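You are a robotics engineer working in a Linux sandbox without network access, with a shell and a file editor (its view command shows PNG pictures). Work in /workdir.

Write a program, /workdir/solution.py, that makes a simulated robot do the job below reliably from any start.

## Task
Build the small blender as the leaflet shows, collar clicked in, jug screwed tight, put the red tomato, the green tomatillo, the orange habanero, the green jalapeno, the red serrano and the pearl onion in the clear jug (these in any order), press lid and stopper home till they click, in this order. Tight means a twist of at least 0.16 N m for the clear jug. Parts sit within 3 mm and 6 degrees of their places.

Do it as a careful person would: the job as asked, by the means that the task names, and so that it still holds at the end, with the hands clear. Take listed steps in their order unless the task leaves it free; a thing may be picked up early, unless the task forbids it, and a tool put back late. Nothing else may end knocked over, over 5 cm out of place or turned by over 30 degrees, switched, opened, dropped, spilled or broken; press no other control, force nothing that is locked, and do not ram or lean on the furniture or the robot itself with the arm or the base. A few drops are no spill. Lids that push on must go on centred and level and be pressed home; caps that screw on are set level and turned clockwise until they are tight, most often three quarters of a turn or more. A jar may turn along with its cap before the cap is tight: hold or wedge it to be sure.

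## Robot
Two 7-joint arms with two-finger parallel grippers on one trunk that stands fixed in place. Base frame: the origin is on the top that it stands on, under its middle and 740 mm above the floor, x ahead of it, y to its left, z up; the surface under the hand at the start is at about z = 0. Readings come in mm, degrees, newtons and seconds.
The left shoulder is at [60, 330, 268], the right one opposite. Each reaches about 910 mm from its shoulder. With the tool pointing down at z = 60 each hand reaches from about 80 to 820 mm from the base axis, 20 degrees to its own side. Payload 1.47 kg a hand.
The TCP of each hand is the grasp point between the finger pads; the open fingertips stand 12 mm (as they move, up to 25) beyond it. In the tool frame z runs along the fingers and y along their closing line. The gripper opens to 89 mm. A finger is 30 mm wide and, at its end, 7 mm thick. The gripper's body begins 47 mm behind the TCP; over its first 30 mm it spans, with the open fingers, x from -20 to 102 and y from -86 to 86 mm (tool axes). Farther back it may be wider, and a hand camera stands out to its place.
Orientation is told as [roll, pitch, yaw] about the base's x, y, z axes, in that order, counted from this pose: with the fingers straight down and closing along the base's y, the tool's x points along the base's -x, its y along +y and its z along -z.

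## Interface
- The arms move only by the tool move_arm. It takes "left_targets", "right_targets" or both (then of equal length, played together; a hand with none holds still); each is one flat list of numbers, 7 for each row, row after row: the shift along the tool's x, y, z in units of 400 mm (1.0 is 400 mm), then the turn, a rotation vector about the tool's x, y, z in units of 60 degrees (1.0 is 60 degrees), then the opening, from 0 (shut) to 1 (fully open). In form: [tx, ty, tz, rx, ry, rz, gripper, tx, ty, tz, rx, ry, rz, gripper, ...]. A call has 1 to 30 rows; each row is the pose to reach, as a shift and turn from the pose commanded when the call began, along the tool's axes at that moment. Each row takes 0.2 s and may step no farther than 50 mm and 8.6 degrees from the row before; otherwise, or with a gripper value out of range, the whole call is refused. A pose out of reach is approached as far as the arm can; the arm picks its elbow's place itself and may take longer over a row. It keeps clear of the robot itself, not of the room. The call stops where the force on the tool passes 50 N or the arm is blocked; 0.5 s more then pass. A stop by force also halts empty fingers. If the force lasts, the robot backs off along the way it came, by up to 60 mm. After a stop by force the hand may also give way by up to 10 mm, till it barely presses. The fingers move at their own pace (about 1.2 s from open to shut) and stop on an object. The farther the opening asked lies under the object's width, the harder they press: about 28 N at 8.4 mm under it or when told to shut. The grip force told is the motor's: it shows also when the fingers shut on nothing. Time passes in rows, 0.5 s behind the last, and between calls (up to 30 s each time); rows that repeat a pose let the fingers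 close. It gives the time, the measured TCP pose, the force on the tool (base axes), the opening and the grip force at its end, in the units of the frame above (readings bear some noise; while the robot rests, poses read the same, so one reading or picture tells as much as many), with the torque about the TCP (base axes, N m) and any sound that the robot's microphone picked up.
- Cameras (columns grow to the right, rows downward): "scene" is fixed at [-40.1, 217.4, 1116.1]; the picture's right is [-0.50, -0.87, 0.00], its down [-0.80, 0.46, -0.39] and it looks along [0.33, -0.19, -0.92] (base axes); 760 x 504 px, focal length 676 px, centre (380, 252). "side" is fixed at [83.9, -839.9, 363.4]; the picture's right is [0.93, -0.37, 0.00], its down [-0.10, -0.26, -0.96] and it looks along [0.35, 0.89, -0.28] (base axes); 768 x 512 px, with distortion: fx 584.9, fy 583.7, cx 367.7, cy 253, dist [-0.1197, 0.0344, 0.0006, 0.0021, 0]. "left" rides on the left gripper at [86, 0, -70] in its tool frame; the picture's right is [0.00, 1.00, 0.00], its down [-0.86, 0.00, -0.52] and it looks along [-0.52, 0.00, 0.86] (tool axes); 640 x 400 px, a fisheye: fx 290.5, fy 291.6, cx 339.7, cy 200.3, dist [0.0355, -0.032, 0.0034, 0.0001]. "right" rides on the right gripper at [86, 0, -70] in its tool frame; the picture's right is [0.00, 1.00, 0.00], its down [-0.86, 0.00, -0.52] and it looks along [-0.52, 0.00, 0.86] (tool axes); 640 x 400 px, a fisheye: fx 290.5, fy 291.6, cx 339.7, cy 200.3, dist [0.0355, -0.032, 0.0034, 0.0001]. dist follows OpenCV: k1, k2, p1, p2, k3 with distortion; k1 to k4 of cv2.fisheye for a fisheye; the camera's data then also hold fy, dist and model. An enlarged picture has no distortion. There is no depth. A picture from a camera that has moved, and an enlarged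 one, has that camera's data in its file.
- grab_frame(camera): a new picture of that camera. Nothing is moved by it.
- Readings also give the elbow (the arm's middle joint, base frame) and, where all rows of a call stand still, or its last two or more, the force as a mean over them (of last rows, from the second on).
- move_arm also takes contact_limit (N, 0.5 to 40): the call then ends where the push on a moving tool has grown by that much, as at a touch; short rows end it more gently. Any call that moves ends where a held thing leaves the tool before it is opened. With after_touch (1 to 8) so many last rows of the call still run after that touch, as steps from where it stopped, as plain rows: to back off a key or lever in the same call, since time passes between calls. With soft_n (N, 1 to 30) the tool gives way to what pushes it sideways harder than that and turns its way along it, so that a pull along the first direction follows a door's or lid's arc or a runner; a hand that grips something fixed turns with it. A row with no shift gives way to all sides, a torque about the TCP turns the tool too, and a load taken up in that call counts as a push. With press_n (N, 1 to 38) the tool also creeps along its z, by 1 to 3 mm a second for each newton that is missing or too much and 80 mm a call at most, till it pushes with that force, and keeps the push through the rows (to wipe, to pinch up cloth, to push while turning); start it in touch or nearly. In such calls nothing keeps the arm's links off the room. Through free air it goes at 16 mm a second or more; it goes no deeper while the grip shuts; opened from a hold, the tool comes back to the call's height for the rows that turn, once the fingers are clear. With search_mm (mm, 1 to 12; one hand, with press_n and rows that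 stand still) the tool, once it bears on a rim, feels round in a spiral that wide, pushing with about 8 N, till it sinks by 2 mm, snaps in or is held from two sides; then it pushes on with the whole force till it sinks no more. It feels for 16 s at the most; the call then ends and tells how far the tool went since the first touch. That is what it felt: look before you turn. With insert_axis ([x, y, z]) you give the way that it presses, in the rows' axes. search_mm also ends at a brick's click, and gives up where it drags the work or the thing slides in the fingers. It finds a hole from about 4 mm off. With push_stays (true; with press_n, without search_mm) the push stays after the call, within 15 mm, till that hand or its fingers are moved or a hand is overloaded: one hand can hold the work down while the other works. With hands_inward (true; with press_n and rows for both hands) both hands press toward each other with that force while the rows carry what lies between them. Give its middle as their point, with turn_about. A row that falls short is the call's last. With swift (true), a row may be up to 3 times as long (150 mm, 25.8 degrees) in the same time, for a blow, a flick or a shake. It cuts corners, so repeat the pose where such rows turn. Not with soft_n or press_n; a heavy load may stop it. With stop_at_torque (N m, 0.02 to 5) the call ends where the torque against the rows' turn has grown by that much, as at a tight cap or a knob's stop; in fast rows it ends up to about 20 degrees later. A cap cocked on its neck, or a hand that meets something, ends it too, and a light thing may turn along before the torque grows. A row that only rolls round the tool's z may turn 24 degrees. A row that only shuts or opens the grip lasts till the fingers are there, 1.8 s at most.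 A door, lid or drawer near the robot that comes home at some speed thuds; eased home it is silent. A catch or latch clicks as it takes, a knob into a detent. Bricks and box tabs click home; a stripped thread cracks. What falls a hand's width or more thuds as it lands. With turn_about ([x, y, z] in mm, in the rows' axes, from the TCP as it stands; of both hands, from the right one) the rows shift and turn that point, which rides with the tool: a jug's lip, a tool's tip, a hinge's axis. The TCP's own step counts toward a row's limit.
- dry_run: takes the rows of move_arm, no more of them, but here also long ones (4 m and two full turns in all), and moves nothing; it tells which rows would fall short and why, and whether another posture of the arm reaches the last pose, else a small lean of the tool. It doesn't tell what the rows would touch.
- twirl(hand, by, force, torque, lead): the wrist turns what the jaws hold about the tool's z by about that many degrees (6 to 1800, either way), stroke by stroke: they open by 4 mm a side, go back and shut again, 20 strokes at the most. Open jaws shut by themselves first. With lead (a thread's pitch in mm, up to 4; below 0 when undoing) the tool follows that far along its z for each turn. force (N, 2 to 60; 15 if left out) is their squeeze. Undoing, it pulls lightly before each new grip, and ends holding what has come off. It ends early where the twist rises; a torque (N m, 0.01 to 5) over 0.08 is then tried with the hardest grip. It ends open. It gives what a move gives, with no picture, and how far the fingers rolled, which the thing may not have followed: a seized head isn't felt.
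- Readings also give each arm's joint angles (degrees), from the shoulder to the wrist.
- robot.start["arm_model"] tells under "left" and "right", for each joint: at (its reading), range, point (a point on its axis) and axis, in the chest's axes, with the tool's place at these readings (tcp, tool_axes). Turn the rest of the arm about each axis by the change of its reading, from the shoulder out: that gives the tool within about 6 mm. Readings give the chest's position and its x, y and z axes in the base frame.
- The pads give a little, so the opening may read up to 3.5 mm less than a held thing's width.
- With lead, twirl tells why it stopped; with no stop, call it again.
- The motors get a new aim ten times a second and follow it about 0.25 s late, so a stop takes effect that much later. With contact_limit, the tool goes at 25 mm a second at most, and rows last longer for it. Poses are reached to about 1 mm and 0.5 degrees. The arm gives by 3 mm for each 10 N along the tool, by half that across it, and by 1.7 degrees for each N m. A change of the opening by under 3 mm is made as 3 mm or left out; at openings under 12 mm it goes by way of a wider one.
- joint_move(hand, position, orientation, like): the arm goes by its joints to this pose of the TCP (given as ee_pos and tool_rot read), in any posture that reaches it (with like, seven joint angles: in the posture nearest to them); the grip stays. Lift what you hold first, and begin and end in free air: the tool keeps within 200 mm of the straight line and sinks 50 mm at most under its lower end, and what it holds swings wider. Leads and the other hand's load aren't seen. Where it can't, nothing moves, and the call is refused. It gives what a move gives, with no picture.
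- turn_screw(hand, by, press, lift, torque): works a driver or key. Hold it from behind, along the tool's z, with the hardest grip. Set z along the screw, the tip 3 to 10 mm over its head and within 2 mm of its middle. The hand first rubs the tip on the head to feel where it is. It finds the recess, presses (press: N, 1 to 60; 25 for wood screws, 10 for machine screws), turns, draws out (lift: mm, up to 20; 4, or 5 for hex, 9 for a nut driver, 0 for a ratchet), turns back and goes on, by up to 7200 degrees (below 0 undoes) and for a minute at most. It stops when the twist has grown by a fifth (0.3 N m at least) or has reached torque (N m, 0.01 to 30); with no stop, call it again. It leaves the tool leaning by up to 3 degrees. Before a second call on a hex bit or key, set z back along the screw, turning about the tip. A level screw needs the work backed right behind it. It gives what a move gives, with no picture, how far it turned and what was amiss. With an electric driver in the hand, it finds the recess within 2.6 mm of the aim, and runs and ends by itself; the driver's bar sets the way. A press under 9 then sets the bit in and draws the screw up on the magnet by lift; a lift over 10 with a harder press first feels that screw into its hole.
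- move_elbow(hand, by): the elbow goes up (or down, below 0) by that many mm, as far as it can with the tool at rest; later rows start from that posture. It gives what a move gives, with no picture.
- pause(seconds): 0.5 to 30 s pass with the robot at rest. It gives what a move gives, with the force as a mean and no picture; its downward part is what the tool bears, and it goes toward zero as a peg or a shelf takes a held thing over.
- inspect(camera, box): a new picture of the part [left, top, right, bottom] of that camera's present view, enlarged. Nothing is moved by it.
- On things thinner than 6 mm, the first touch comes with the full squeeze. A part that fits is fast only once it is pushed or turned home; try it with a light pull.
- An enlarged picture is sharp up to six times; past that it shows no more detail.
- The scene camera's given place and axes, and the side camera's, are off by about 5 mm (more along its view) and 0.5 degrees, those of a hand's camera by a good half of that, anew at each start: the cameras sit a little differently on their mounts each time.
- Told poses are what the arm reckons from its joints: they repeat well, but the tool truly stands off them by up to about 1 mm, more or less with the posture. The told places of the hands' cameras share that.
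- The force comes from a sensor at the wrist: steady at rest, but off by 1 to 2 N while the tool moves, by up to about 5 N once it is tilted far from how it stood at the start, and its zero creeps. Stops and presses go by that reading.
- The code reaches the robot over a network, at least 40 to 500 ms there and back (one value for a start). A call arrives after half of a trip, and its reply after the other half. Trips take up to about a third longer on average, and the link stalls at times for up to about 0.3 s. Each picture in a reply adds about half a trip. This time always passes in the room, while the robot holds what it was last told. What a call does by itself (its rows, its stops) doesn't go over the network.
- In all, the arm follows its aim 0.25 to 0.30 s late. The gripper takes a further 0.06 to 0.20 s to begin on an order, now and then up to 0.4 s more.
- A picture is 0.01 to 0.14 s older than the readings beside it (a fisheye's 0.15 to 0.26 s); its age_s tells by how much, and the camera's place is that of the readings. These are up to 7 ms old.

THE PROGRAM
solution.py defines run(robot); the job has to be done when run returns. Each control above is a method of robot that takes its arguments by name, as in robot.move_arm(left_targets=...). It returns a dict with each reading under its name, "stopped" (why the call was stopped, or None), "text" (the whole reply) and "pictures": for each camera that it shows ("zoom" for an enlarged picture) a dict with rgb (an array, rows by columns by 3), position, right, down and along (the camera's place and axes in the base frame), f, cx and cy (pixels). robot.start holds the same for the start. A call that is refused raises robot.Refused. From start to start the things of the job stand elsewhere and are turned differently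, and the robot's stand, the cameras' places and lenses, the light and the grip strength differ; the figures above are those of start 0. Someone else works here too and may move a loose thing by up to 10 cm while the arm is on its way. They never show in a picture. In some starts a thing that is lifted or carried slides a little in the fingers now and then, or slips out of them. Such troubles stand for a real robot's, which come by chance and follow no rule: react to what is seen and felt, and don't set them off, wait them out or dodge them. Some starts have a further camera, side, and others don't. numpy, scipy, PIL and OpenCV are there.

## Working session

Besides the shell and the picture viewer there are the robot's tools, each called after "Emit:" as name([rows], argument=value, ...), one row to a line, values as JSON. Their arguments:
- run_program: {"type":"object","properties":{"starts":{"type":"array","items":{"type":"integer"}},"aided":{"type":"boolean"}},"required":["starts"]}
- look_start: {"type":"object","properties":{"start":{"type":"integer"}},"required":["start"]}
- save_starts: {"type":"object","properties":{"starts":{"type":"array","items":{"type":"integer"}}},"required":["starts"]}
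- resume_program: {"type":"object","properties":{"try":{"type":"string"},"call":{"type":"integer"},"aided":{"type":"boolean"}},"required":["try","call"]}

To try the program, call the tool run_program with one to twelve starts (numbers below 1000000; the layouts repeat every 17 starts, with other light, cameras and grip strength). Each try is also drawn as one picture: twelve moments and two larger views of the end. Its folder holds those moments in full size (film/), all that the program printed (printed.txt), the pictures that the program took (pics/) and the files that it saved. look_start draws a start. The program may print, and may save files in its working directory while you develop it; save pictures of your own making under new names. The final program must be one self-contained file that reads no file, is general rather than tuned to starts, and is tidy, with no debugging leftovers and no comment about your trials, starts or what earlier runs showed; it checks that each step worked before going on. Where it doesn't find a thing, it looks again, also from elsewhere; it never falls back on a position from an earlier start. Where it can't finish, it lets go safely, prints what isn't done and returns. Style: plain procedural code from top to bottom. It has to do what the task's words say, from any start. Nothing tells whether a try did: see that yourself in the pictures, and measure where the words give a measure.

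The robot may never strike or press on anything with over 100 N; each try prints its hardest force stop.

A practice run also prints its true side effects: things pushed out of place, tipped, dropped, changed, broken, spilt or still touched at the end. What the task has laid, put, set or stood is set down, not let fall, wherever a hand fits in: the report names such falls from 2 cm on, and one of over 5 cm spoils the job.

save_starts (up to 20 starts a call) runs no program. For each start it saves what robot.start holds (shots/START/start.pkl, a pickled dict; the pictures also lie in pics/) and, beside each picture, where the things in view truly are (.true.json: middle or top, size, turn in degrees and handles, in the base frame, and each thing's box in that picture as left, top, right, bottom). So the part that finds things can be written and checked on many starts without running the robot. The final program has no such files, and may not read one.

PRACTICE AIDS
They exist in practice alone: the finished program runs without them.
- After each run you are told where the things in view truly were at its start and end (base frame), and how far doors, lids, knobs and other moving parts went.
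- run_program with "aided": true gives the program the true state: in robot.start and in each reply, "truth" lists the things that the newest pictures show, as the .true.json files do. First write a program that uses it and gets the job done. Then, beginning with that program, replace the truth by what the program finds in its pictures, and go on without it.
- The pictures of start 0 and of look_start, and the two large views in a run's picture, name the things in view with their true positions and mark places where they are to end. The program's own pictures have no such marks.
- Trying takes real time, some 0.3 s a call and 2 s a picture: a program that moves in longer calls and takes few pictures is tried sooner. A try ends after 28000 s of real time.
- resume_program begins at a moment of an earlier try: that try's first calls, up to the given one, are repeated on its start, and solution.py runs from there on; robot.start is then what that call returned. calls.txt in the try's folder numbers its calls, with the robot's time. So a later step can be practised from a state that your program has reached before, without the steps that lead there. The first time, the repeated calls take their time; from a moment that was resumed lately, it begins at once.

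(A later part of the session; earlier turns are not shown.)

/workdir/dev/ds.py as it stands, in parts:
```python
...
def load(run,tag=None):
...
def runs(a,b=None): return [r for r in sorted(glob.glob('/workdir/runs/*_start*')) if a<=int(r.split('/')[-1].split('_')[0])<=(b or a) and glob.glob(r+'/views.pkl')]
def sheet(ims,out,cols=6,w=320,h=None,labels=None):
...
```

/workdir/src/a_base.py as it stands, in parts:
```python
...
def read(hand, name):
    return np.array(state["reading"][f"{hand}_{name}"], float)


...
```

Emit:
run_program(starts=[3,5,6,9], aided=true)

```text
start 3: the program ran to its end; ended at 307 s after 181 calls; force stops 0; side effects: none; picture: runs/033_start3/film.png
truly, at the start (base frame, mm): teal motor unit middle [318.0, -246.0, 52.0], turned 13.0 degrees; steel rotor middle [378.0, -38.0, 28.0], turned -88.0 degrees; red gasket middle [294.0, 31.0, 18.0], turned -88.0 degrees; black jug collar middle [476.0, -44.0, 18.0], turned -79.0 degrees; clear jug middle [330.0, 157.0, 44.0], turned 159.0 degrees; red tomato middle [248.0, -745.0, 26.0], turned -95.0 degrees; mini jug top [335.0, 108.0, 50.0], turned 159.0 degrees; green tomatillo middle [299.0, -694.0, 23.0], turned -95.0 degrees; orange habanero middle [199.0, -696.0, 23.0], turned -95.0 degrees; green jalapeno middle [140.0, -641.0, 16.0], turned -36.0 degrees; red serrano middle [189.0, -589.0, 14.0], turned -55.0 degrees; pearl onion middle [248.0, -646.0, 24.0], turned -134.0 degrees; teal jug lid middle [350.0, -590.0, 22.0], turned 45.0 degrees; black lid stopper middle [244.0, -513.0, 20.0], turned 46.0 degrees; yellow prep board middle [376.0, 48.0, 10.0], turned -88.0 degrees; grey prep board middle [255.0, -601.0, 4.0], turned 46.0 degrees
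truly, at the end (base frame, mm): teal motor unit middle [318.0, -246.0, 52.0], turned 13.0 degrees; steel rotor middle [378.0, -38.0, 28.0], turned -88.0 degrees; red gasket middle [294.0, 31.0, 18.0], turned -88.0 degrees; black jug collar middle [476.0, -44.0, 18.0], turned -79.0 degrees; clear jug middle [330.0, 157.0, 44.0], turned 159.0 degrees; red tomato middle [248.0, -745.0, 26.0], turned -95.0 degrees; mini jug top [335.0, 108.0, 50.0], turned 159.0 degrees; green tomatillo middle [299.0, -694.0, 23.0], turned -95.0 degrees; orange habanero middle [199.0, -696.0, 23.0], turned -95.0 degrees; green jalapeno middle [140.0, -641.0, 16.0], turned -36.0 degrees; red serrano middle [189.0, -589.0, 14.0], turned -55.0 degrees; pearl onion middle [248.0, -646.0, 24.0], turned -134.0 degrees; teal jug lid middle [350.0, -590.0, 22.0], turned 45.0 degrees; black lid stopper middle [244.0, -513.0, 20.0], turned 46.0 degrees; yellow prep board middle [376.0, 48.0, 10.0], turned -88.0 degrees; blender leaflet middle [629.0, -231.0, 133.0], turned -89.0 degrees
truly, parts that move: window handle turns from 0 (shut) to 90 (open) degrees: 0 at the start, 0 to 0 on the way, 0 at the end
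real 456.58892250061035

start 5: the program ran to its end; ended at 208 s after 144 calls; force stops 0; side effects: none; picture: runs/033_start5/film.png
truly, at the start (base frame, mm): teal motor unit middle [304.0, -250.0, 52.0], turned -42.0 degrees; steel rotor middle [273.0, 5.0, 27.0], turned -134.0 degrees; red gasket middle [238.0, 80.0, 18.0], turned -90.0 degrees; black jug collar middle [405.0, 126.0, 18.0], turned -93.0 degrees; clear jug middle [330.0, 233.0, 45.0], turned -174.0 degrees; red tomato middle [370.0, -463.0, 26.0], turned 123.0 degrees; mini jug top [353.0, 191.0, 56.0], turned -174.0 degrees; green tomatillo middle [362.0, -535.0, 23.0], turned 123.0 degrees; orange habanero middle [439.0, -471.0, 23.0], turned 123.0 degrees; green jalapeno middle [519.0, -479.0, 16.0], turned -178.0 degrees; red serrano middle [512.0, -550.0, 14.0], turned 162.0 degrees; pearl onion middle [431.0, -541.0, 24.0], turned 83.0 degrees; teal jug lid middle [385.0, -649.0, 22.0], turned -97.0 degrees; black lid stopper middle [516.0, -644.0, 20.0], turned -97.0 degrees; window handle middle [729.0, -593.0, 534.0], turned to 0.0 degrees (shut 0.0, open 90.0); grey prep board middle [453.0, -581.0, 4.0], turned -97.0 degrees
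truly, at the end (base frame, mm): teal motor unit middle [304.0, -250.0, 52.0], turned -42.0 degrees; steel rotor middle [273.0, 5.0, 27.0], turned -134.0 degrees; red gasket middle [238.0, 80.0, 18.0], turned -90.0 degrees; black jug collar middle [405.0, 126.0, 18.0], turned -93.0 degrees; clear jug middle [330.0, 233.0, 45.0], turned -174.0 degrees; red tomato middle [370.0, -463.0, 26.0], turned 123.0 degrees; mini jug top [353.0, 191.0, 56.0], turned -174.0 degrees; green tomatillo middle [362.0, -535.0, 23.0], turned 123.0 degrees; orange habanero middle [439.0, -471.0, 23.0], turned 123.0 degrees; green jalapeno middle [519.0, -479.0, 16.0], turned -178.0 degrees; red serrano middle [512.0, -550.0, 14.0], turned 162.0 degrees; pearl onion middle [431.0, -541.0, 24.0], turned 83.0 degrees; teal jug lid middle [385.0, -649.0, 22.0], turned -97.0 degrees; black lid stopper middle [516.0, -644.0, 20.0], turned -97.0 degrees; blender leaflet middle [574.0, -159.0, 133.0], turned -90.0 degrees; yellow prep board middle [320.0, 95.0, 10.0], turned -90.0 degrees
truly, parts that move: window handle turns from 0 (shut) to 90 (open) degrees: 0 at the start, 0 to 0 on the way, 0 at the end; window sash turns from 0 (shut) to 80 (open) degrees: 0 at the start, 0 to 0 on the way, 0 at the end
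real 302.5787196159363

start 6: the program ran to its end; ended at 270 s after 182 calls; force stops 0; side effects: none; picture: runs/033_start6/film.png
truly, at the start (base frame, mm): teal motor unit middle [389.0, -196.0, 52.0], turned -80.0 degrees; steel rotor middle [326.0, 60.0, 27.0], turned -49.0 degrees; red gasket middle [288.0, 145.0, 18.0], turned -93.0 degrees; black jug collar middle [460.0, 57.0, 18.0], turned -27.0 degrees; clear jug middle [389.0, 247.0, 44.0], turned 145.0 degrees; red tomato middle [517.0, -432.0, 26.0], turned 36.0 degrees; mini jug top [382.0, 199.0, 50.0], turned 145.0 degrees; green tomatillo middle [445.0, -428.0, 23.0], turned 36.0 degrees; orange habanero middle [513.0, -502.0, 23.0], turned 36.0 degrees; green jalapeno middle [509.0, -582.0, 16.0], turned 94.0 degrees; red serrano middle [437.0, -579.0, 14.0], turned 75.0 degrees; pearl onion middle [442.0, -498.0, 24.0], turned -4.0 degrees; teal jug lid middle [333.0, -457.0, 22.0], turned 176.0 degrees; black lid stopper middle [344.0, -588.0, 20.0], turned 176.0 degrees; grey prep board middle [404.0, -521.0, 4.0], turned 176.0 degrees; blender leaflet middle [629.0, -124.0, 133.0], turned -89.0 degrees
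truly, at the end (base frame, mm): teal motor unit middle [389.0, -196.0, 52.0], turned -80.0 degrees; steel rotor middle [326.0, 60.0, 27.0], turned -49.0 degrees; red gasket middle [288.0, 145.0, 18.0], turned -93.0 degrees; black jug collar middle [460.0, 57.0, 18.0], turned -27.0 degrees; clear jug middle [389.0, 247.0, 44.0], turned 145.0 degrees; red tomato middle [517.0, -432.0, 26.0], turned 36.0 degrees; mini jug top [382.0, 199.0, 50.0], turned 145.0 degrees; green tomatillo middle [445.0, -428.0, 23.0], turned 36.0 degrees; orange habanero middle [513.0, -502.0, 23.0], turned 36.0 degrees; green jalapeno middle [509.0, -582.0, 16.0], turned 94.0 degrees; red serrano middle [437.0, -579.0, 14.0], turned 75.0 degrees; pearl onion middle [442.0, -498.0, 24.0], turned -4.0 degrees; teal jug lid middle [333.0, -457.0, 22.0], turned 176.0 degrees; black lid stopper middle [344.0, -588.0, 20.0], turned 176.0 degrees; blender leaflet middle [629.0, -124.0, 133.0], turned -89.0 degrees; yellow prep board middle [371.0, 155.0, 10.0], turned -93.0 degrees
truly, parts that move: window handle turns from 0 (shut) to 90 (open) degrees: 0 at the start, 0 to 0 on the way, 0 at the end
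real 425.28275084495544

start 9: the program ran to its end; ended at 242 s after 175 calls; force stops 0; side effects: none; picture: runs/033_start9/film.png
truly, at the start (base frame, mm): teal motor unit middle [302.0, -227.0, 52.0], turned -120.0 degrees; steel rotor middle [401.0, 39.0, 27.0], turned -14.0 degrees; red gasket middle [273.0, 50.0, 18.0], turned -88.0 degrees; black jug collar middle [275.0, -27.0, 18.0], turned -88.0 degrees; clear jug middle [352.0, 157.0, 44.0], turned -1.0 degrees; red tomato middle [426.0, -612.0, 26.0], turned 0.0 degrees; mini jug top [331.0, 201.0, 50.0], turned -1.0 degrees; green tomatillo middle [371.0, -565.0, 23.0], turned 0.0 degrees; orange habanero middle [382.0, -665.0, 23.0], turned 0.0 degrees; green jalapeno middle [331.0, -727.0, 16.0], turned 58.0 degrees; red serrano middle [275.0, -683.0, 14.0], turned 39.0 degrees; pearl onion middle [327.0, -620.0, 24.0], turned -40.0 degrees; teal jug lid middle [263.0, -522.0, 22.0], turned 140.0 degrees; black lid stopper middle [195.0, -635.0, 20.0], turned 140.0 degrees; yellow prep board middle [355.0, 67.0, 10.0], turned -88.0 degrees; blender leaflet middle [605.0, -240.0, 133.0], turned -91.0 degrees
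truly, at the end (base frame, mm): teal motor unit middle [302.0, -227.0, 52.0], turned -120.0 degrees; steel rotor middle [401.0, 39.0, 27.0], turned -14.0 degrees; red gasket middle [273.0, 50.0, 18.0], turned -88.0 degrees; black jug collar middle [275.0, -27.0, 18.0], turned -88.0 degrees; clear jug middle [368.0, 157.0, 44.0], turned 17.0 degrees; red tomato middle [426.0, -612.0, 26.0], turned 0.0 degrees; mini jug top [334.0, 192.0, 50.0], turned 17.0 degrees; green tomatillo middle [371.0, -565.0, 23.0], turned 0.0 degrees; orange habanero middle [382.0, -665.0, 23.0], turned 0.0 degrees; green jalapeno middle [331.0, -727.0, 16.0], turned 58.0 degrees; red serrano middle [275.0, -683.0, 14.0], turned 39.0 degrees; pearl onion middle [327.0, -620.0, 24.0], turned -40.0 degrees; teal jug lid middle [263.0, -522.0, 22.0], turned 140.0 degrees; black lid stopper middle [195.0, -635.0, 20.0], turned 140.0 degrees; yellow prep board middle [355.0, 67.0, 10.0], turned -88.0 degrees; blender leaflet middle [605.0, -240.0, 133.0], turned -91.0 degrees
truly, parts that move: window handle turns from 0 (shut) to 90 (open) degrees: 0 at the start, 0 to 0 on the way, 0 at the end
calib skip left gasket 0
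      [move_arm t=77.9 stop=None reach=True heard=None]
      [move_arm t=80.2 stop=None reach=True heard=None]
calib skip left gasket -50
      [move_arm t=137.6 stop=None reach=True heard=None]
real 383.7958617210388
```

```bash
cd /workdir; tail -n 3 runs/03[3-6]*/printed.txt
```

```text
==> runs/033_start3/printed.txt <==
real 456.58892250061035

==> runs/033_start5/printed.txt <==
real 302.5787196159363

==> runs/033_start6/printed.txt <==
real 425.28275084495544

==> runs/033_start9/printed.txt <==
calib skip left gasket -50
      [move_arm t=137.6 stop=None reach=True heard=None]
real 383.7958617210388
```

Emit:
run_program(starts=[1,2,4,7,8,10,11,12,13,14,15,16], aided=true)

```text
start 1: the program ran to its end; ended at 207 s after 146 calls; force stops 0; side effects: none; picture: runs/034_start1/film.png
truly, at the start (base frame, mm): teal motor unit middle [402.0, -176.0, 52.0], turned 10.0 degrees; steel rotor middle [468.0, 58.0, 27.0], turned 179.0 degrees; red gasket middle [295.0, 72.0, 18.0], turned -89.0 degrees; black jug collar middle [203.0, 32.0, 10.0], turned -56.0 degrees; clear jug middle [456.0, 194.0, 44.0], turned -78.0 degrees; red tomato middle [264.0, -424.0, 26.0], turned 103.0 degrees; mini jug top [494.0, 225.0, 50.0], turned -78.0 degrees; green tomatillo middle [232.0, -488.0, 23.0], turned 103.0 degrees; orange habanero middle [326.0, -455.0, 23.0], turned 103.0 degrees; green jalapeno middle [399.0, -491.0, 16.0], turned 161.0 degrees; red serrano middle [368.0, -555.0, 14.0], turned 142.0 degrees; pearl onion middle [295.0, -519.0, 24.0], turned 63.0 degrees; teal jug lid middle [214.0, -603.0, 22.0], turned -117.0 degrees; black lid stopper middle [339.0, -644.0, 20.0], turned -117.0 degrees; blender leaflet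 middle [630.0, -158.0, 133.0], turned -90.0 degrees; yellow prep board middle [376.0, 88.0, 10.0], turned -89.0 degrees
truly, at the end (base frame, mm): teal motor unit middle [402.0, -176.0, 52.0], turned 10.0 degrees; steel rotor middle [468.0, 58.0, 27.0], turned 179.0 degrees; red gasket middle [295.0, 72.0, 18.0], turned -89.0 degrees; black jug collar middle [203.0, 32.0, 10.0], turned -56.0 degrees; clear jug middle [456.0, 194.0, 44.0], turned -78.0 degrees; red tomato middle [264.0, -424.0, 26.0], turned 103.0 degrees; mini jug top [494.0, 225.0, 50.0], turned -78.0 degrees; green tomatillo middle [232.0, -488.0, 23.0], turned 103.0 degrees; orange habanero middle [326.0, -455.0, 23.0], turned 103.0 degrees; green jalapeno middle [399.0, -491.0, 16.0], turned 161.0 degrees; red serrano middle [368.0, -555.0, 14.0], turned 142.0 degrees; pearl onion middle [295.0, -519.0, 24.0], turned 63.0 degrees; teal jug lid middle [214.0, -603.0, 22.0], turned -117.0 degrees; black lid stopper middle [339.0, -644.0, 20.0], turned -117.0 degrees; blender leaflet middle [630.0, -158.0, 133.0], turned -90.0 degrees; yellow prep board middle [376.0, 88.0, 10.0], turned -89.0 degrees
real 367.4108073711395

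start 2: the program ran to its end; ended at 216 s after 144 calls; force stops 0; side effects: none; picture: runs/034_start2/film.png
truly, at the start (base frame, mm): teal motor unit middle [319.0, -125.0, 52.0], turned -70.0 degrees; steel rotor middle [382.0, 153.0, 27.0], turned -86.0 degrees; red gasket middle [224.0, 132.0, 18.0], turned -90.0 degrees; black jug collar middle [417.0, 61.0, 18.0], turned 84.0 degrees; clear jug middle [230.0, 275.0, 43.0], turned 90.0 degrees; red tomato middle [204.0, -608.0, 26.0], turned -146.0 degrees; mini jug top [187.0, 254.0, 50.0], turned 90.0 degrees; green tomatillo middle [275.0, -615.0, 23.0], turned -146.0 degrees; orange habanero middle [210.0, -538.0, 23.0], turned -146.0 degrees; green jalapeno middle [217.0, -458.0, 16.0], turned -88.0 degrees; red serrano middle [289.0, -464.0, 14.0], turned -107.0 degrees; pearl onion middle [281.0, -545.0, 24.0], turned 174.0 degrees; teal jug lid middle [389.0, -590.0, 22.0], turned -6.0 degrees; black lid stopper middle [382.0, -459.0, 20.0], turned -6.0 degrees; blender leaflet middle [566.0, -129.0, 133.0], turned -91.0 degrees; yellow prep board middle [306.0, 147.0, 10.0], turned -90.0 degrees
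truly, at the end (base frame, mm): teal motor unit middle [319.0, -125.0, 52.0], turned -70.0 degrees; steel rotor middle [382.0, 153.0, 27.0], turned -86.0 degrees; red gasket middle [224.0, 132.0, 18.0], turned -90.0 degrees; black jug collar middle [417.0, 61.0, 18.0], turned 84.0 degrees; clear jug middle [230.0, 275.0, 43.0], turned 90.0 degrees; red tomato middle [204.0, -608.0, 26.0], turned -146.0 degrees; mini jug top [187.0, 254.0, 50.0], turned 90.0 degrees; green tomatillo middle [275.0, -615.0, 23.0], turned -146.0 degrees; orange habanero middle [210.0, -538.0, 23.0], turned -146.0 degrees; green jalapeno middle [217.0, -458.0, 16.0], turned -88.0 degrees; red serrano middle [289.0, -464.0, 14.0], turned -107.0 degrees; pearl onion middle [281.0, -545.0, 24.0], turned 174.0 degrees; teal jug lid middle [389.0, -590.0, 22.0], turned -6.0 degrees; black lid stopper middle [382.0, -459.0, 20.0], turned -6.0 degrees; blender leaflet middle [566.0, -129.0, 133.0], turned -91.0 degrees; yellow prep board middle [306.0, 147.0, 10.0], turned -90.0 degrees
truly, parts that move: window handle turns from 0 (shut) to 90 (open) degrees: 0 at the start, 0 to 0 on the way, 0 at the end
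real 398.9776360988617

start 4: the program ran to its end; ended at 208 s after 144 calls; force stops 0; side effects: none; picture: runs/034_start4/film.png
truly, at the start (base frame, mm): teal motor unit middle [324.0, 84.0, 52.0], turned -179.0 degrees; steel rotor middle [437.0, 295.0, 27.0], turned -40.0 degrees; red gasket middle [288.0, 330.0, 18.0], turned -90.0 degrees; black jug collar middle [318.0, 247.0, 18.0], turned -109.0 degrees; clear jug middle [431.0, 444.0, 44.0], turned 2.0 degrees; red tomato middle [476.0, -370.0, 26.0], turned -17.0 degrees; mini jug top [408.0, 487.0, 50.0], turned 2.0 degrees; green tomatillo middle [437.0, -309.0, 23.0], turned -17.0 degrees; orange habanero middle [418.0, -408.0, 23.0], turned -17.0 degrees; green jalapeno middle [351.0, -452.0, 16.0], turned 41.0 degrees; red serrano middle [311.0, -393.0, 14.0], turned 22.0 degrees; pearl onion middle [379.0, -349.0, 24.0], turned -57.0 degrees; teal jug lid middle [347.0, -236.0, 22.0], turned 123.0 degrees; black lid stopper middle [248.0, -324.0, 20.0], turned 123.0 degrees; yellow prep board middle [370.0, 345.0, 10.0], turned -90.0 degrees; blender leaflet middle [628.0, 102.0, 133.0], turned -91.0 degrees
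truly, at the end (base frame, mm): teal motor unit middle [324.0, 84.0, 52.0], turned -179.0 degrees; steel rotor middle [437.0, 295.0, 27.0], turned -40.0 degrees; red gasket middle [288.0, 330.0, 18.0], turned -90.0 degrees; black jug collar middle [318.0, 247.0, 18.0], turned -109.0 degrees; clear jug middle [431.0, 444.0, 44.0], turned 2.0 degrees; red tomato middle [476.0, -370.0, 26.0], turned -17.0 degrees; mini jug top [408.0, 487.0, 50.0], turned 2.0 degrees; green tomatillo middle [437.0, -309.0, 23.0], turned -17.0 degrees; orange habanero middle [418.0, -408.0, 23.0], turned -17.0 degrees; green jalapeno middle [351.0, -452.0, 16.0], turned 41.0 degrees; red serrano middle [311.0, -393.0, 14.0], turned 22.0 degrees; pearl onion middle [379.0, -349.0, 24.0], turned -57.0 degrees; teal jug lid middle [347.0, -236.0, 22.0], turned 123.0 degrees; black lid stopper middle [248.0, -324.0, 20.0], turned 123.0 degrees; yellow prep board middle [370.0, 345.0, 10.0], turned -90.0 degrees; blender leaflet middle [628.0, 102.0, 133.0], turned -91.0 degrees
truly, parts that move: window handle turns from 0 (shut) to 90 (open) degrees: 0 at the start, 0 to 0 on the way, 0 at the end
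real 377.7151598930359

start 7: the program ran to its end; ended at 181 s after 144 calls; force stops 0; side effects: none; picture: runs/034_start7/film.png
truly, at the start (base frame, mm): teal motor unit middle [361.0, -157.0, 52.0], turned -131.0 degrees; steel rotor middle [430.0, 58.0, 27.0], turned 115.0 degrees; red gasket middle [288.0, 130.0, 18.0], turned -90.0 degrees; black jug collar middle [211.0, 105.0, 14.0], turned 91.0 degrees; clear jug middle [395.0, 293.0, 43.0], turned 77.0 degrees; red tomato middle [312.0, -646.0, 26.0], turned -127.0 degrees; mini jug top [348.0, 282.0, 50.0], turned 77.0 degrees; green tomatillo middle [383.0, -630.0, 23.0], turned -127.0 degrees; orange habanero middle [297.0, -578.0, 23.0], turned -128.0 degrees; green jalapeno middle [278.0, -500.0, 16.0], turned -69.0 degrees; red serrano middle [348.0, -483.0, 14.0], turned -88.0 degrees; pearl onion middle [366.0, -562.0, 24.0], turned -167.0 degrees; teal jug lid middle [482.0, -571.0, 22.0], turned 13.0 degrees; black lid stopper middle [435.0, -448.0, 20.0], turned 13.0 degrees; red peg middle [60.0, -965.0, 8.0], turned -6.0 degrees; green peg middle [65.0, -1020.0, 8.0], turned 5.0 degrees
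truly, at the end (base frame, mm): teal motor unit middle [361.0, -157.0, 52.0], turned -131.0 degrees; steel rotor middle [430.0, 58.0, 27.0], turned 115.0 degrees; red gasket middle [288.0, 130.0, 18.0], turned -90.0 degrees; black jug collar middle [211.0, 105.0, 14.0], turned 91.0 degrees; clear jug middle [395.0, 293.0, 43.0], turned 77.0 degrees; red tomato middle [312.0, -646.0, 26.0], turned -127.0 degrees; mini jug top [348.0, 282.0, 50.0], turned 77.0 degrees; green tomatillo middle [383.0, -630.0, 23.0], turned -127.0 degrees; orange habanero middle [297.0, -578.0, 23.0], turned -128.0 degrees; green jalapeno middle [278.0, -500.0, 16.0], turned -69.0 degrees; red serrano middle [348.0, -483.0, 14.0], turned -88.0 degrees; pearl onion middle [366.0, -562.0, 24.0], turned -167.0 degrees; teal jug lid middle [482.0, -571.0, 22.0], turned 13.0 degrees; black lid stopper middle [435.0, -448.0, 20.0], turned 13.0 degrees; blender leaflet middle [625.0, -120.0, 133.0], turned -90.0 degrees; yellow prep board middle [370.0, 145.0, 10.0], turned -90.0 degrees
truly, parts that move: window handle turns from 0 (shut) to 90 (open) degrees: 0 at the start, 0 to 0 on the way, 0 at the end
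real 340.0707459449768

start 8: the program ran to its end; ended at 178 s after 142 calls; force stops 0; side effects: none; picture: runs/034_start8/film.png
truly, at the start (base frame, mm): teal motor unit middle [328.0, -173.0, 52.0], turned -68.0 degrees; steel rotor middle [203.0, 158.0, 27.0], turned 20.0 degrees; red gasket middle [230.0, 78.0, 18.0], turned -89.0 degrees; black jug collar middle [232.0, 1.0, 18.0], turned -89.0 degrees; clear jug middle [430.0, 152.0, 44.0], turned 176.0 degrees; red tomato middle [269.0, -441.0, 26.0], turned 106.0 degrees; mini jug top [448.0, 107.0, 50.0], turned 176.0 degrees; green tomatillo middle [240.0, -507.0, 23.0], turned 106.0 degrees; orange habanero middle [332.0, -469.0, 23.0], turned 106.0 degrees; green jalapeno middle [406.0, -500.0, 16.0], turned 164.0 degrees; red serrano middle [379.0, -566.0, 14.0], turned 145.0 degrees; pearl onion middle [304.0, -534.0, 24.0], turned 66.0 degrees; teal jug lid middle [228.0, -622.0, 22.0], turned -114.0 degrees; black lid stopper middle [355.0, -657.0, 20.0], turned -114.0 degrees; grey prep board middle [313.0, -578.0, 4.0], turned -114.0 degrees; yellow prep board middle [312.0, 94.0, 10.0], turned -89.0 degrees
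truly, at the end (base frame, mm): teal motor unit middle [328.0, -173.0, 52.0], turned -68.0 degrees; steel rotor middle [203.0, 158.0, 27.0], turned 20.0 degrees; red gasket middle [230.0, 78.0, 18.0], turned -89.0 degrees; black jug collar middle [232.0, 1.0, 18.0], turned -89.0 degrees; clear jug middle [430.0, 152.0, 44.0], turned 176.0 degrees; red tomato middle [269.0, -441.0, 26.0], turned 106.0 degrees; mini jug top [448.0, 107.0, 50.0], turned 176.0 degrees; green tomatillo middle [240.0, -507.0, 23.0], turned 106.0 degrees; orange habanero middle [332.0, -469.0, 23.0], turned 106.0 degrees; green jalapeno middle [406.0, -500.0, 16.0], turned 164.0 degrees; red serrano middle [379.0, -566.0, 14.0], turned 145.0 degrees; pearl onion middle [304.0, -534.0, 24.0], turned 66.0 degrees; teal jug lid middle [228.0, -622.0, 22.0], turned -114.0 degrees; black lid stopper middle [355.0, -657.0, 20.0], turned -114.0 degrees; blender leaflet middle [560.0, -163.0, 133.0], turned -89.0 degrees; yellow prep board middle [312.0, 94.0, 10.0], turned -89.0 degrees
truly, parts that move: window handle turns from 0 (shut) to 90 (open) degrees: 0 at the start, 0 to 0 on the way, 0 at the end
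real 331.5707070827484

start 10: the program ran to its end; ended at 176 s after 144 calls; force stops 0; side effects: none; picture: runs/034_start10/film.png
truly, at the start (base frame, mm): teal motor unit middle [400.0, -191.0, 52.0], turned 171.0 degrees; steel rotor middle [419.0, 71.0, 27.0], turned 109.0 degrees; red gasket middle [275.0, 120.0, 18.0], turned -88.0 degrees; black jug collar middle [278.0, 43.0, 18.0], turned -88.0 degrees; clear jug middle [436.0, 217.0, 44.0], turned -82.0 degrees; red tomato middle [304.0, -624.0, 26.0], turned -143.0 degrees; mini jug top [476.0, 245.0, 50.0], turned -82.0 degrees; green tomatillo middle [376.0, -627.0, 23.0], turned -143.0 degrees; orange habanero middle [307.0, -554.0, 23.0], turned -143.0 degrees; green jalapeno middle [310.0, -474.0, 16.0], turned -84.0 degrees; red serrano middle [381.0, -476.0, 14.0], turned -104.0 degrees; pearl onion middle [378.0, -557.0, 24.0], turned 177.0 degrees; teal jug lid middle [488.0, -596.0, 22.0], turned -3.0 degrees; black lid stopper middle [474.0, -465.0, 20.0], turned -3.0 degrees; blender leaflet middle [614.0, -122.0, 133.0], turned -89.0 degrees; yellow prep board middle [356.0, 138.0, 10.0], turned -88.0 degrees
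truly, at the end (base frame, mm): teal motor unit middle [400.0, -191.0, 52.0], turned 171.0 degrees; steel rotor middle [419.0, 71.0, 27.0], turned 109.0 degrees; red gasket middle [275.0, 120.0, 18.0], turned -88.0 degrees; black jug collar middle [278.0, 43.0, 18.0], turned -88.0 degrees; clear jug middle [436.0, 217.0, 44.0], turned -82.0 degrees; red tomato middle [304.0, -624.0, 26.0], turned -143.0 degrees; mini jug top [476.0, 245.0, 50.0], turned -82.0 degrees; green tomatillo middle [376.0, -627.0, 23.0], turned -143.0 degrees; orange habanero middle [307.0, -554.0, 23.0], turned -143.0 degrees; green jalapeno middle [310.0, -474.0, 16.0], turned -84.0 degrees; red serrano middle [381.0, -476.0, 14.0], turned -104.0 degrees; pearl onion middle [378.0, -557.0, 24.0], turned 177.0 degrees; teal jug lid middle [488.0, -596.0, 22.0], turned -3.0 degrees; black lid stopper middle [474.0, -465.0, 20.0], turned -3.0 degrees; blender leaflet middle [614.0, -122.0, 133.0], turned -89.0 degrees; yellow prep board middle [356.0, 138.0, 10.0], turned -88.0 degrees
truly, parts that move: window handle turns from 0 (shut) to 90 (open) degrees: 0 at the start, 0 to 0 on the way, 0 at the end
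real 334.2775766849518

start 11: the program ran to its end; ended at 209 s after 144 calls; force stops 0; side effects: none; picture: runs/034_start11/film.png
truly, at the start (base frame, mm): teal motor unit middle [408.0, -264.0, 52.0], turned -68.0 degrees; steel rotor middle [334.0, 159.0, 27.0], turned -43.0 degrees; red gasket middle [282.0, 48.0, 18.0], turned -97.0 degrees; black jug collar middle [451.0, -57.0, 18.0], turned 40.0 degrees; clear jug middle [524.0, 160.0, 43.0], turned -20.0 degrees; red tomato middle [217.0, -727.0, 26.0], turned -112.0 degrees; mini jug top [520.0, 208.0, 50.0], turned -20.0 degrees; green tomatillo middle [280.0, -692.0, 23.0], turned -112.0 degrees; orange habanero middle [184.0, -665.0, 23.0], turned -112.0 degrees; green jalapeno middle [145.0, -595.0, 16.0], turned -54.0 degrees; red serrano middle [207.0, -560.0, 14.0], turned -73.0 degrees; pearl onion middle [246.0, -631.0, 24.0], turned -152.0 degrees; teal jug lid middle [360.0, -609.0, 22.0], turned 28.0 degrees; black lid stopper middle [282.0, -503.0, 20.0], turned 28.0 degrees; yellow prep board middle [365.0, 52.0, 10.0], turned -97.0 degrees; grey prep board middle [266.0, -591.0, 4.0], turned 28.0 degrees
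truly, at the end (base frame, mm): teal motor unit middle [408.0, -264.0, 52.0], turned -68.0 degrees; steel rotor middle [334.0, 159.0, 27.0], turned -43.0 degrees; red gasket middle [282.0, 48.0, 18.0], turned -97.0 degrees; black jug collar middle [451.0, -57.0, 18.0], turned 40.0 degrees; clear jug middle [524.0, 160.0, 43.0], turned -20.0 degrees; red tomato middle [217.0, -727.0, 26.0], turned -112.0 degrees; mini jug top [520.0, 208.0, 50.0], turned -20.0 degrees; green tomatillo middle [280.0, -692.0, 23.0], turned -112.0 degrees; orange habanero middle [184.0, -665.0, 23.0], turned -112.0 degrees; green jalapeno middle [145.0, -595.0, 16.0], turned -54.0 degrees; red serrano middle [207.0, -560.0, 14.0], turned -73.0 degrees; pearl onion middle [246.0, -631.0, 24.0], turned -152.0 degrees; teal jug lid middle [360.0, -609.0, 22.0], turned 28.0 degrees; black lid stopper middle [282.0, -503.0, 20.0], turned 28.0 degrees; blender leaflet middle [630.0, -230.0, 133.0], turned -91.0 degrees; yellow prep board middle [365.0, 52.0, 10.0], turned -97.0 degrees
truly, parts that move: window handle turns from 0 (shut) to 90 (open) degrees: 0 at the start, 0 to 0 on the way, 0 at the end
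real 364.06418657302856

start 12: the program ran to its end; ended at 233 s after 176 calls; force stops 0; side effects: none; picture: runs/034_start12/film.png
truly, at the start (base frame, mm): teal motor unit middle [399.0, 74.0, 52.0], turned -54.0 degrees; steel rotor middle [248.0, 439.0, 27.0], turned 28.0 degrees; red gasket middle [274.0, 331.0, 18.0], turned -87.0 degrees; black jug collar middle [236.0, 241.0, 18.0], turned 31.0 degrees; clear jug middle [510.0, 398.0, 41.0], turned 15.0 degrees; red tomato middle [445.0, -402.0, 26.0], turned -36.0 degrees; mini jug top [479.0, 435.0, 50.0], turned 15.0 degrees; green tomatillo middle [427.0, -332.0, 23.0], turned -36.0 degrees; orange habanero middle [377.0, -419.0, 23.0], turned -36.0 degrees; green jalapeno middle [299.0, -440.0, 16.0], turned 22.0 degrees; red serrano middle [281.0, -371.0, 14.0], turned 3.0 degrees; pearl onion middle [359.0, -351.0, 24.0], turned -76.0 degrees; teal jug lid middle [366.0, -234.0, 22.0], turned 104.0 degrees; black lid stopper middle [244.0, -285.0, 20.0], turned 104.0 degrees; blender leaflet middle [624.0, 63.0, 133.0], turned -89.0 degrees; yellow prep board middle [355.0, 350.0, 10.0], turned -87.0 degrees
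truly, at the end (base frame, mm): teal motor unit middle [399.0, 74.0, 52.0], turned -54.0 degrees; steel rotor middle [248.0, 439.0, 27.0], turned 28.0 degrees; red gasket middle [274.0, 331.0, 18.0], turned -87.0 degrees; black jug collar middle [236.0, 241.0, 18.0], turned 31.0 degrees; clear jug middle [510.0, 398.0, 41.0], turned 15.0 degrees; red tomato middle [445.0, -402.0, 26.0], turned -36.0 degrees; mini jug top [479.0, 435.0, 50.0], turned 15.0 degrees; green tomatillo middle [427.0, -332.0, 23.0], turned -36.0 degrees; orange habanero middle [377.0, -419.0, 23.0], turned -36.0 degrees; green jalapeno middle [299.0, -440.0, 16.0], turned 22.0 degrees; red serrano middle [281.0, -371.0, 14.0], turned 3.0 degrees; pearl onion middle [359.0, -351.0, 24.0], turned -76.0 degrees; teal jug lid middle [366.0, -234.0, 22.0], turned 104.0 degrees; black lid stopper middle [244.0, -285.0, 20.0], turned 104.0 degrees; blender leaflet middle [624.0, 63.0, 133.0], turned -89.0 degrees; yellow prep board middle [355.0, 350.0, 10.0], turned -87.0 degrees
calib skip left gasket 0
      [move_arm t=81.4 stop=None reach=True heard=None]
      [move_arm t=84.2 stop=None reach=True heard=None]
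calib skip left gasket -50
real 429.9009544849396

start 13: the program ran to its end; ended at 178 s after 145 calls; force stops 0; side effects: none; picture: runs/034_start13/film.png
truly, at the start (base frame, mm): teal motor unit middle [325.0, 36.0, 52.0], turned 104.0 degrees; steel rotor middle [478.0, 192.0, 27.0], turned -121.0 degrees; red gasket middle [288.0, 280.0, 18.0], turned -90.0 degrees; black jug collar middle [309.0, 410.0, 18.0], turned -37.0 degrees; clear jug middle [477.0, 414.0, 44.0], turned 129.0 degrees; red tomato middle [172.0, -241.0, 26.0], turned 151.0 degrees; mini jug top [457.0, 370.0, 50.0], turned 129.0 degrees; green tomatillo middle [198.0, -308.0, 23.0], turned 151.0 degrees; orange habanero middle [237.0, -216.0, 23.0], turned 151.0 degrees; green jalapeno middle [311.0, -186.0, 16.0], turned -151.0 degrees; red serrano middle [338.0, -252.0, 14.0], turned -170.0 degrees; pearl onion middle [263.0, -281.0, 24.0], turned 111.0 degrees; teal jug lid middle [272.0, -398.0, 22.0], turned -69.0 degrees; black lid stopper middle [386.0, -332.0, 20.0], turned -69.0 degrees; yellow prep board middle [370.0, 295.0, 10.0], turned -90.0 degrees; blender leaflet middle [625.0, 30.0, 133.0], turned -90.0 degrees
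truly, at the end (base frame, mm): teal motor unit middle [325.0, 36.0, 52.0], turned 104.0 degrees; steel rotor middle [478.0, 192.0, 27.0], turned -121.0 degrees; red gasket middle [288.0, 280.0, 18.0], turned -90.0 degrees; black jug collar middle [309.0, 410.0, 18.0], turned -37.0 degrees; clear jug middle [477.0, 414.0, 44.0], turned 129.0 degrees; red tomato middle [172.0, -241.0, 26.0], turned 151.0 degrees; mini jug top [457.0, 370.0, 50.0], turned 129.0 degrees; green tomatillo middle [198.0, -308.0, 23.0], turned 151.0 degrees; orange habanero middle [237.0, -216.0, 23.0], turned 151.0 degrees; green jalapeno middle [311.0, -186.0, 16.0], turned -151.0 degrees; red serrano middle [338.0, -252.0, 14.0], turned -170.0 degrees; pearl onion middle [263.0, -281.0, 24.0], turned 111.0 degrees; teal jug lid middle [272.0, -398.0, 22.0], turned -69.0 degrees; black lid stopper middle [386.0, -332.0, 20.0], turned -69.0 degrees; yellow prep board middle [370.0, 295.0, 10.0], turned -90.0 degrees; blender leaflet middle [625.0, 30.0, 133.0], turned -90.0 degrees
real 344.18715715408325

start 14: the program ran to its end; ended at 221 s after 143 calls; force stops 0; side effects: none; picture: runs/034_start14/film.png
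truly, at the start (base frame, mm): teal motor unit middle [413.0, 60.0, 52.0], turned -78.0 degrees; steel rotor middle [366.0, 248.0, 28.0], turned -94.0 degrees; red gasket middle [289.0, 325.0, 18.0], turned -94.0 degrees; black jug collar middle [208.0, 241.0, 14.0], turned -144.0 degrees; clear jug middle [476.0, 392.0, 44.0], turned -66.0 degrees; red tomato middle [355.0, -380.0, 26.0], turned -75.0 degrees; mini jug top [507.0, 429.0, 50.0], turned -66.0 degrees; green tomatillo middle [385.0, -315.0, 23.0], turned -75.0 degrees; orange habanero middle [292.0, -351.0, 23.0], turned -75.0 degrees; green jalapeno middle [218.0, -318.0, 16.0], turned -17.0 degrees; red serrano middle [247.0, -253.0, 14.0], turned -36.0 degrees; pearl onion middle [321.0, -287.0, 24.0], turned -115.0 degrees; teal jug lid middle [399.0, -200.0, 22.0], turned 65.0 degrees; black lid stopper middle [273.0, -163.0, 20.0], turned 65.0 degrees; yellow prep board middle [372.0, 334.0, 10.0], turned -94.0 degrees; grey prep board middle [313.0, -242.0, 4.0], turned 65.0 degrees
truly, at the end (base frame, mm): teal motor unit middle [413.0, 60.0, 52.0], turned -78.0 degrees; steel rotor middle [366.0, 248.0, 28.0], turned -94.0 degrees; red gasket middle [289.0, 325.0, 18.0], turned -94.0 degrees; black jug collar middle [208.0, 241.0, 14.0], turned -144.0 degrees; clear jug middle [476.0, 392.0, 44.0], turned -66.0 degrees; red tomato middle [355.0, -380.0, 26.0], turned -75.0 degrees; mini jug top [507.0, 429.0, 50.0], turned -66.0 degrees; green tomatillo middle [385.0, -315.0, 23.0], turned -75.0 degrees; orange habanero middle [292.0, -351.0, 23.0], turned -75.0 degrees; green jalapeno middle [218.0, -318.0, 16.0], turned -17.0 degrees; red serrano middle [247.0, -253.0, 14.0], turned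 -36.0 degrees; pearl onion middle [321.0, -287.0, 24.0], turned -115.0 degrees; teal jug lid middle [399.0, -200.0, 22.0], turned 65.0 degrees; black lid stopper middle [273.0, -163.0, 20.0], turned 65.0 degrees; blender leaflet middle [625.0, 80.0, 133.0], turned -90.0 degrees; yellow prep board middle [372.0, 334.0, 10.0], turned -94.0 degrees
real 398.7178931236267

start 15: the program ran to its end; ended at 218 s after 173 calls; force stops 0; side effects: none; picture: runs/034_start15/film.png
truly, at the start (base frame, mm): teal motor unit middle [387.0, 184.0, 52.0], turned -179.0 degrees; steel rotor middle [242.0, 513.0, 27.0], turned 164.0 degrees; red gasket middle [288.0, 430.0, 18.0], turned -90.0 degrees; black jug collar middle [253.0, 343.0, 18.0], turned 9.0 degrees; clear jug middle [411.0, 392.0, 45.0], turned -92.0 degrees; red tomato middle [153.0, -132.0, 26.0], turned -168.0 degrees; mini jug top [456.0, 412.0, 50.0], turned -92.0 degrees; green tomatillo middle [217.0, -165.0, 23.0], turned -168.0 degrees; orange habanero middle [185.0, -70.0, 23.0], turned -168.0 degrees; green jalapeno middle [221.0, 2.0, 16.0], turned -109.0 degrees; red serrano middle [286.0, -30.0, 14.0], turned -129.0 degrees; pearl onion middle [248.0, -102.0, 24.0], turned 152.0 degrees; teal jug lid middle [332.0, -184.0, 22.0], turned -28.0 degrees; black lid stopper middle [374.0, -59.0, 20.0], turned -28.0 degrees; blender leaflet middle [617.0, 205.0, 133.0], turned -89.0 degrees; grey prep board middle [293.0, -96.0, 4.0], turned -28.0 degrees
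truly, at the end (base frame, mm): teal motor unit middle [425.0, 147.0, 52.0], turned 178.0 degrees; steel rotor middle [242.0, 513.0, 27.0], turned 164.0 degrees; red gasket middle [288.0, 430.0, 18.0], turned -90.0 degrees; black jug collar middle [253.0, 343.0, 18.0], turned 9.0 degrees; clear jug middle [411.0, 392.0, 45.0], turned -92.0 degrees; red tomato middle [153.0, -132.0, 26.0], turned -168.0 degrees; mini jug top [456.0, 412.0, 50.0], turned -92.0 degrees; green tomatillo middle [217.0, -165.0, 23.0], turned -168.0 degrees; orange habanero middle [185.0, -70.0, 23.0], turned -168.0 degrees; green jalapeno middle [221.0, 2.0, 16.0], turned -109.0 degrees; red serrano middle [286.0, -30.0, 14.0], turned -129.0 degrees; pearl onion middle [248.0, -102.0, 24.0], turned 152.0 degrees; teal jug lid middle [332.0, -184.0, 22.0], turned -28.0 degrees; black lid stopper middle [374.0, -59.0, 20.0], turned -28.0 degrees; blender leaflet middle [617.0, 205.0, 133.0], turned -89.0 degrees; grey prep board middle [293.0, -96.0, 4.0], turned -28.0 degrees
truly, parts that move: window handle turns from 0 (shut) to 90 (open) degrees: 0 at the start, 0 to 0 on the way, 0 at the end
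calib skip left gasket -100
calib skip left gasket 100
calib skip left gasket -50
real 410.77848839759827

start 16: the program ran to its end; ended at 216 s after 148 calls; force stops 0; side effects: none; picture: runs/034_start16/film.png
truly, at the start (base frame, mm): teal motor unit middle [290.0, -217.0, 52.0], turned -160.0 degrees; steel rotor middle [454.0, -45.0, 27.0], turned -24.0 degrees; red gasket middle [288.0, 30.0, 18.0], turned -90.0 degrees; black jug collar middle [204.0, 12.0, 14.0], turned 177.0 degrees; clear jug middle [438.0, 185.0, 44.0], turned 8.0 degrees; red tomato middle [203.0, -438.0, 26.0], turned 115.0 degrees; mini jug top [410.0, 225.0, 50.0], turned 8.0 degrees; green tomatillo middle [185.0, -508.0, 23.0], turned 115.0 degrees; orange habanero middle [271.0, -456.0, 23.0], turned 115.0 degrees; green jalapeno middle [348.0, -476.0, 16.0], turned 173.0 degrees; red serrano middle [331.0, -546.0, 14.0], turned 154.0 degrees; pearl onion middle [253.0, -524.0, 24.0], turned 75.0 degrees; teal jug lid middle [190.0, -624.0, 22.0], turned -105.0 degrees; black lid stopper middle [321.0, -639.0, 20.0], turned -105.0 degrees; yellow prep board middle [370.0, 45.0, 10.0], turned -90.0 degrees; blender leaflet middle [620.0, -259.0, 133.0], turned -88.0 degrees
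truly, at the end (base frame, mm): teal motor unit middle [290.0, -217.0, 52.0], turned -160.0 degrees; steel rotor middle [454.0, -45.0, 27.0], turned -24.0 degrees; red gasket middle [288.0, 30.0, 18.0], turned -90.0 degrees; black jug collar middle [204.0, 12.0, 14.0], turned 177.0 degrees; clear jug middle [438.0, 185.0, 44.0], turned 8.0 degrees; red tomato middle [203.0, -438.0, 26.0], turned 115.0 degrees; mini jug top [410.0, 225.0, 50.0], turned 8.0 degrees; green tomatillo middle [185.0, -508.0, 23.0], turned 115.0 degrees; orange habanero middle [271.0, -456.0, 23.0], turned 115.0 degrees; green jalapeno middle [348.0, -476.0, 16.0], turned 173.0 degrees; red serrano middle [331.0, -546.0, 14.0], turned 154.0 degrees; pearl onion middle [253.0, -524.0, 24.0], turned 75.0 degrees; teal jug lid middle [190.0, -624.0, 22.0], turned -105.0 degrees; black lid stopper middle [321.0, -639.0, 20.0], turned -105.0 degrees; yellow prep board middle [370.0, 45.0, 10.0], turned -90.0 degrees; blender leaflet middle [620.0, -259.0, 133.0], turned -88.0 degrees
real 416.8147575855255
```

```bash
cd /workdir; du -sh runs; df -h . | tail -1
```

```text
851M	runs
/dev/vda        252G  2.3G   79G   3% /
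```

```bash
cd /workdir && python3 - <<'E'
exec(open('/workdir/dev/ds.py').read())
R={int(r.split('start')[-1]):r for r in runs(32,34)}
g=lambda v:255*(v['rgb']/255.)**0.65
a=load(R[4]); b=load(R[6])
pick=lambda V,t,k=0:[v for v in V if v['tag']==t][k]
ims=[g(pick(a,'cal motor',1)),g(pick(a,'cal motor',3)),g(pick(a,'hover collar')),pick(b,'hover rotor')['rgb'],pick(a,'hover rotor')['rgb'],pick(a,'hover jug')['rgb']]
sheet(ims,'m1.png',3,640)
E
```

```text
(no output)
```

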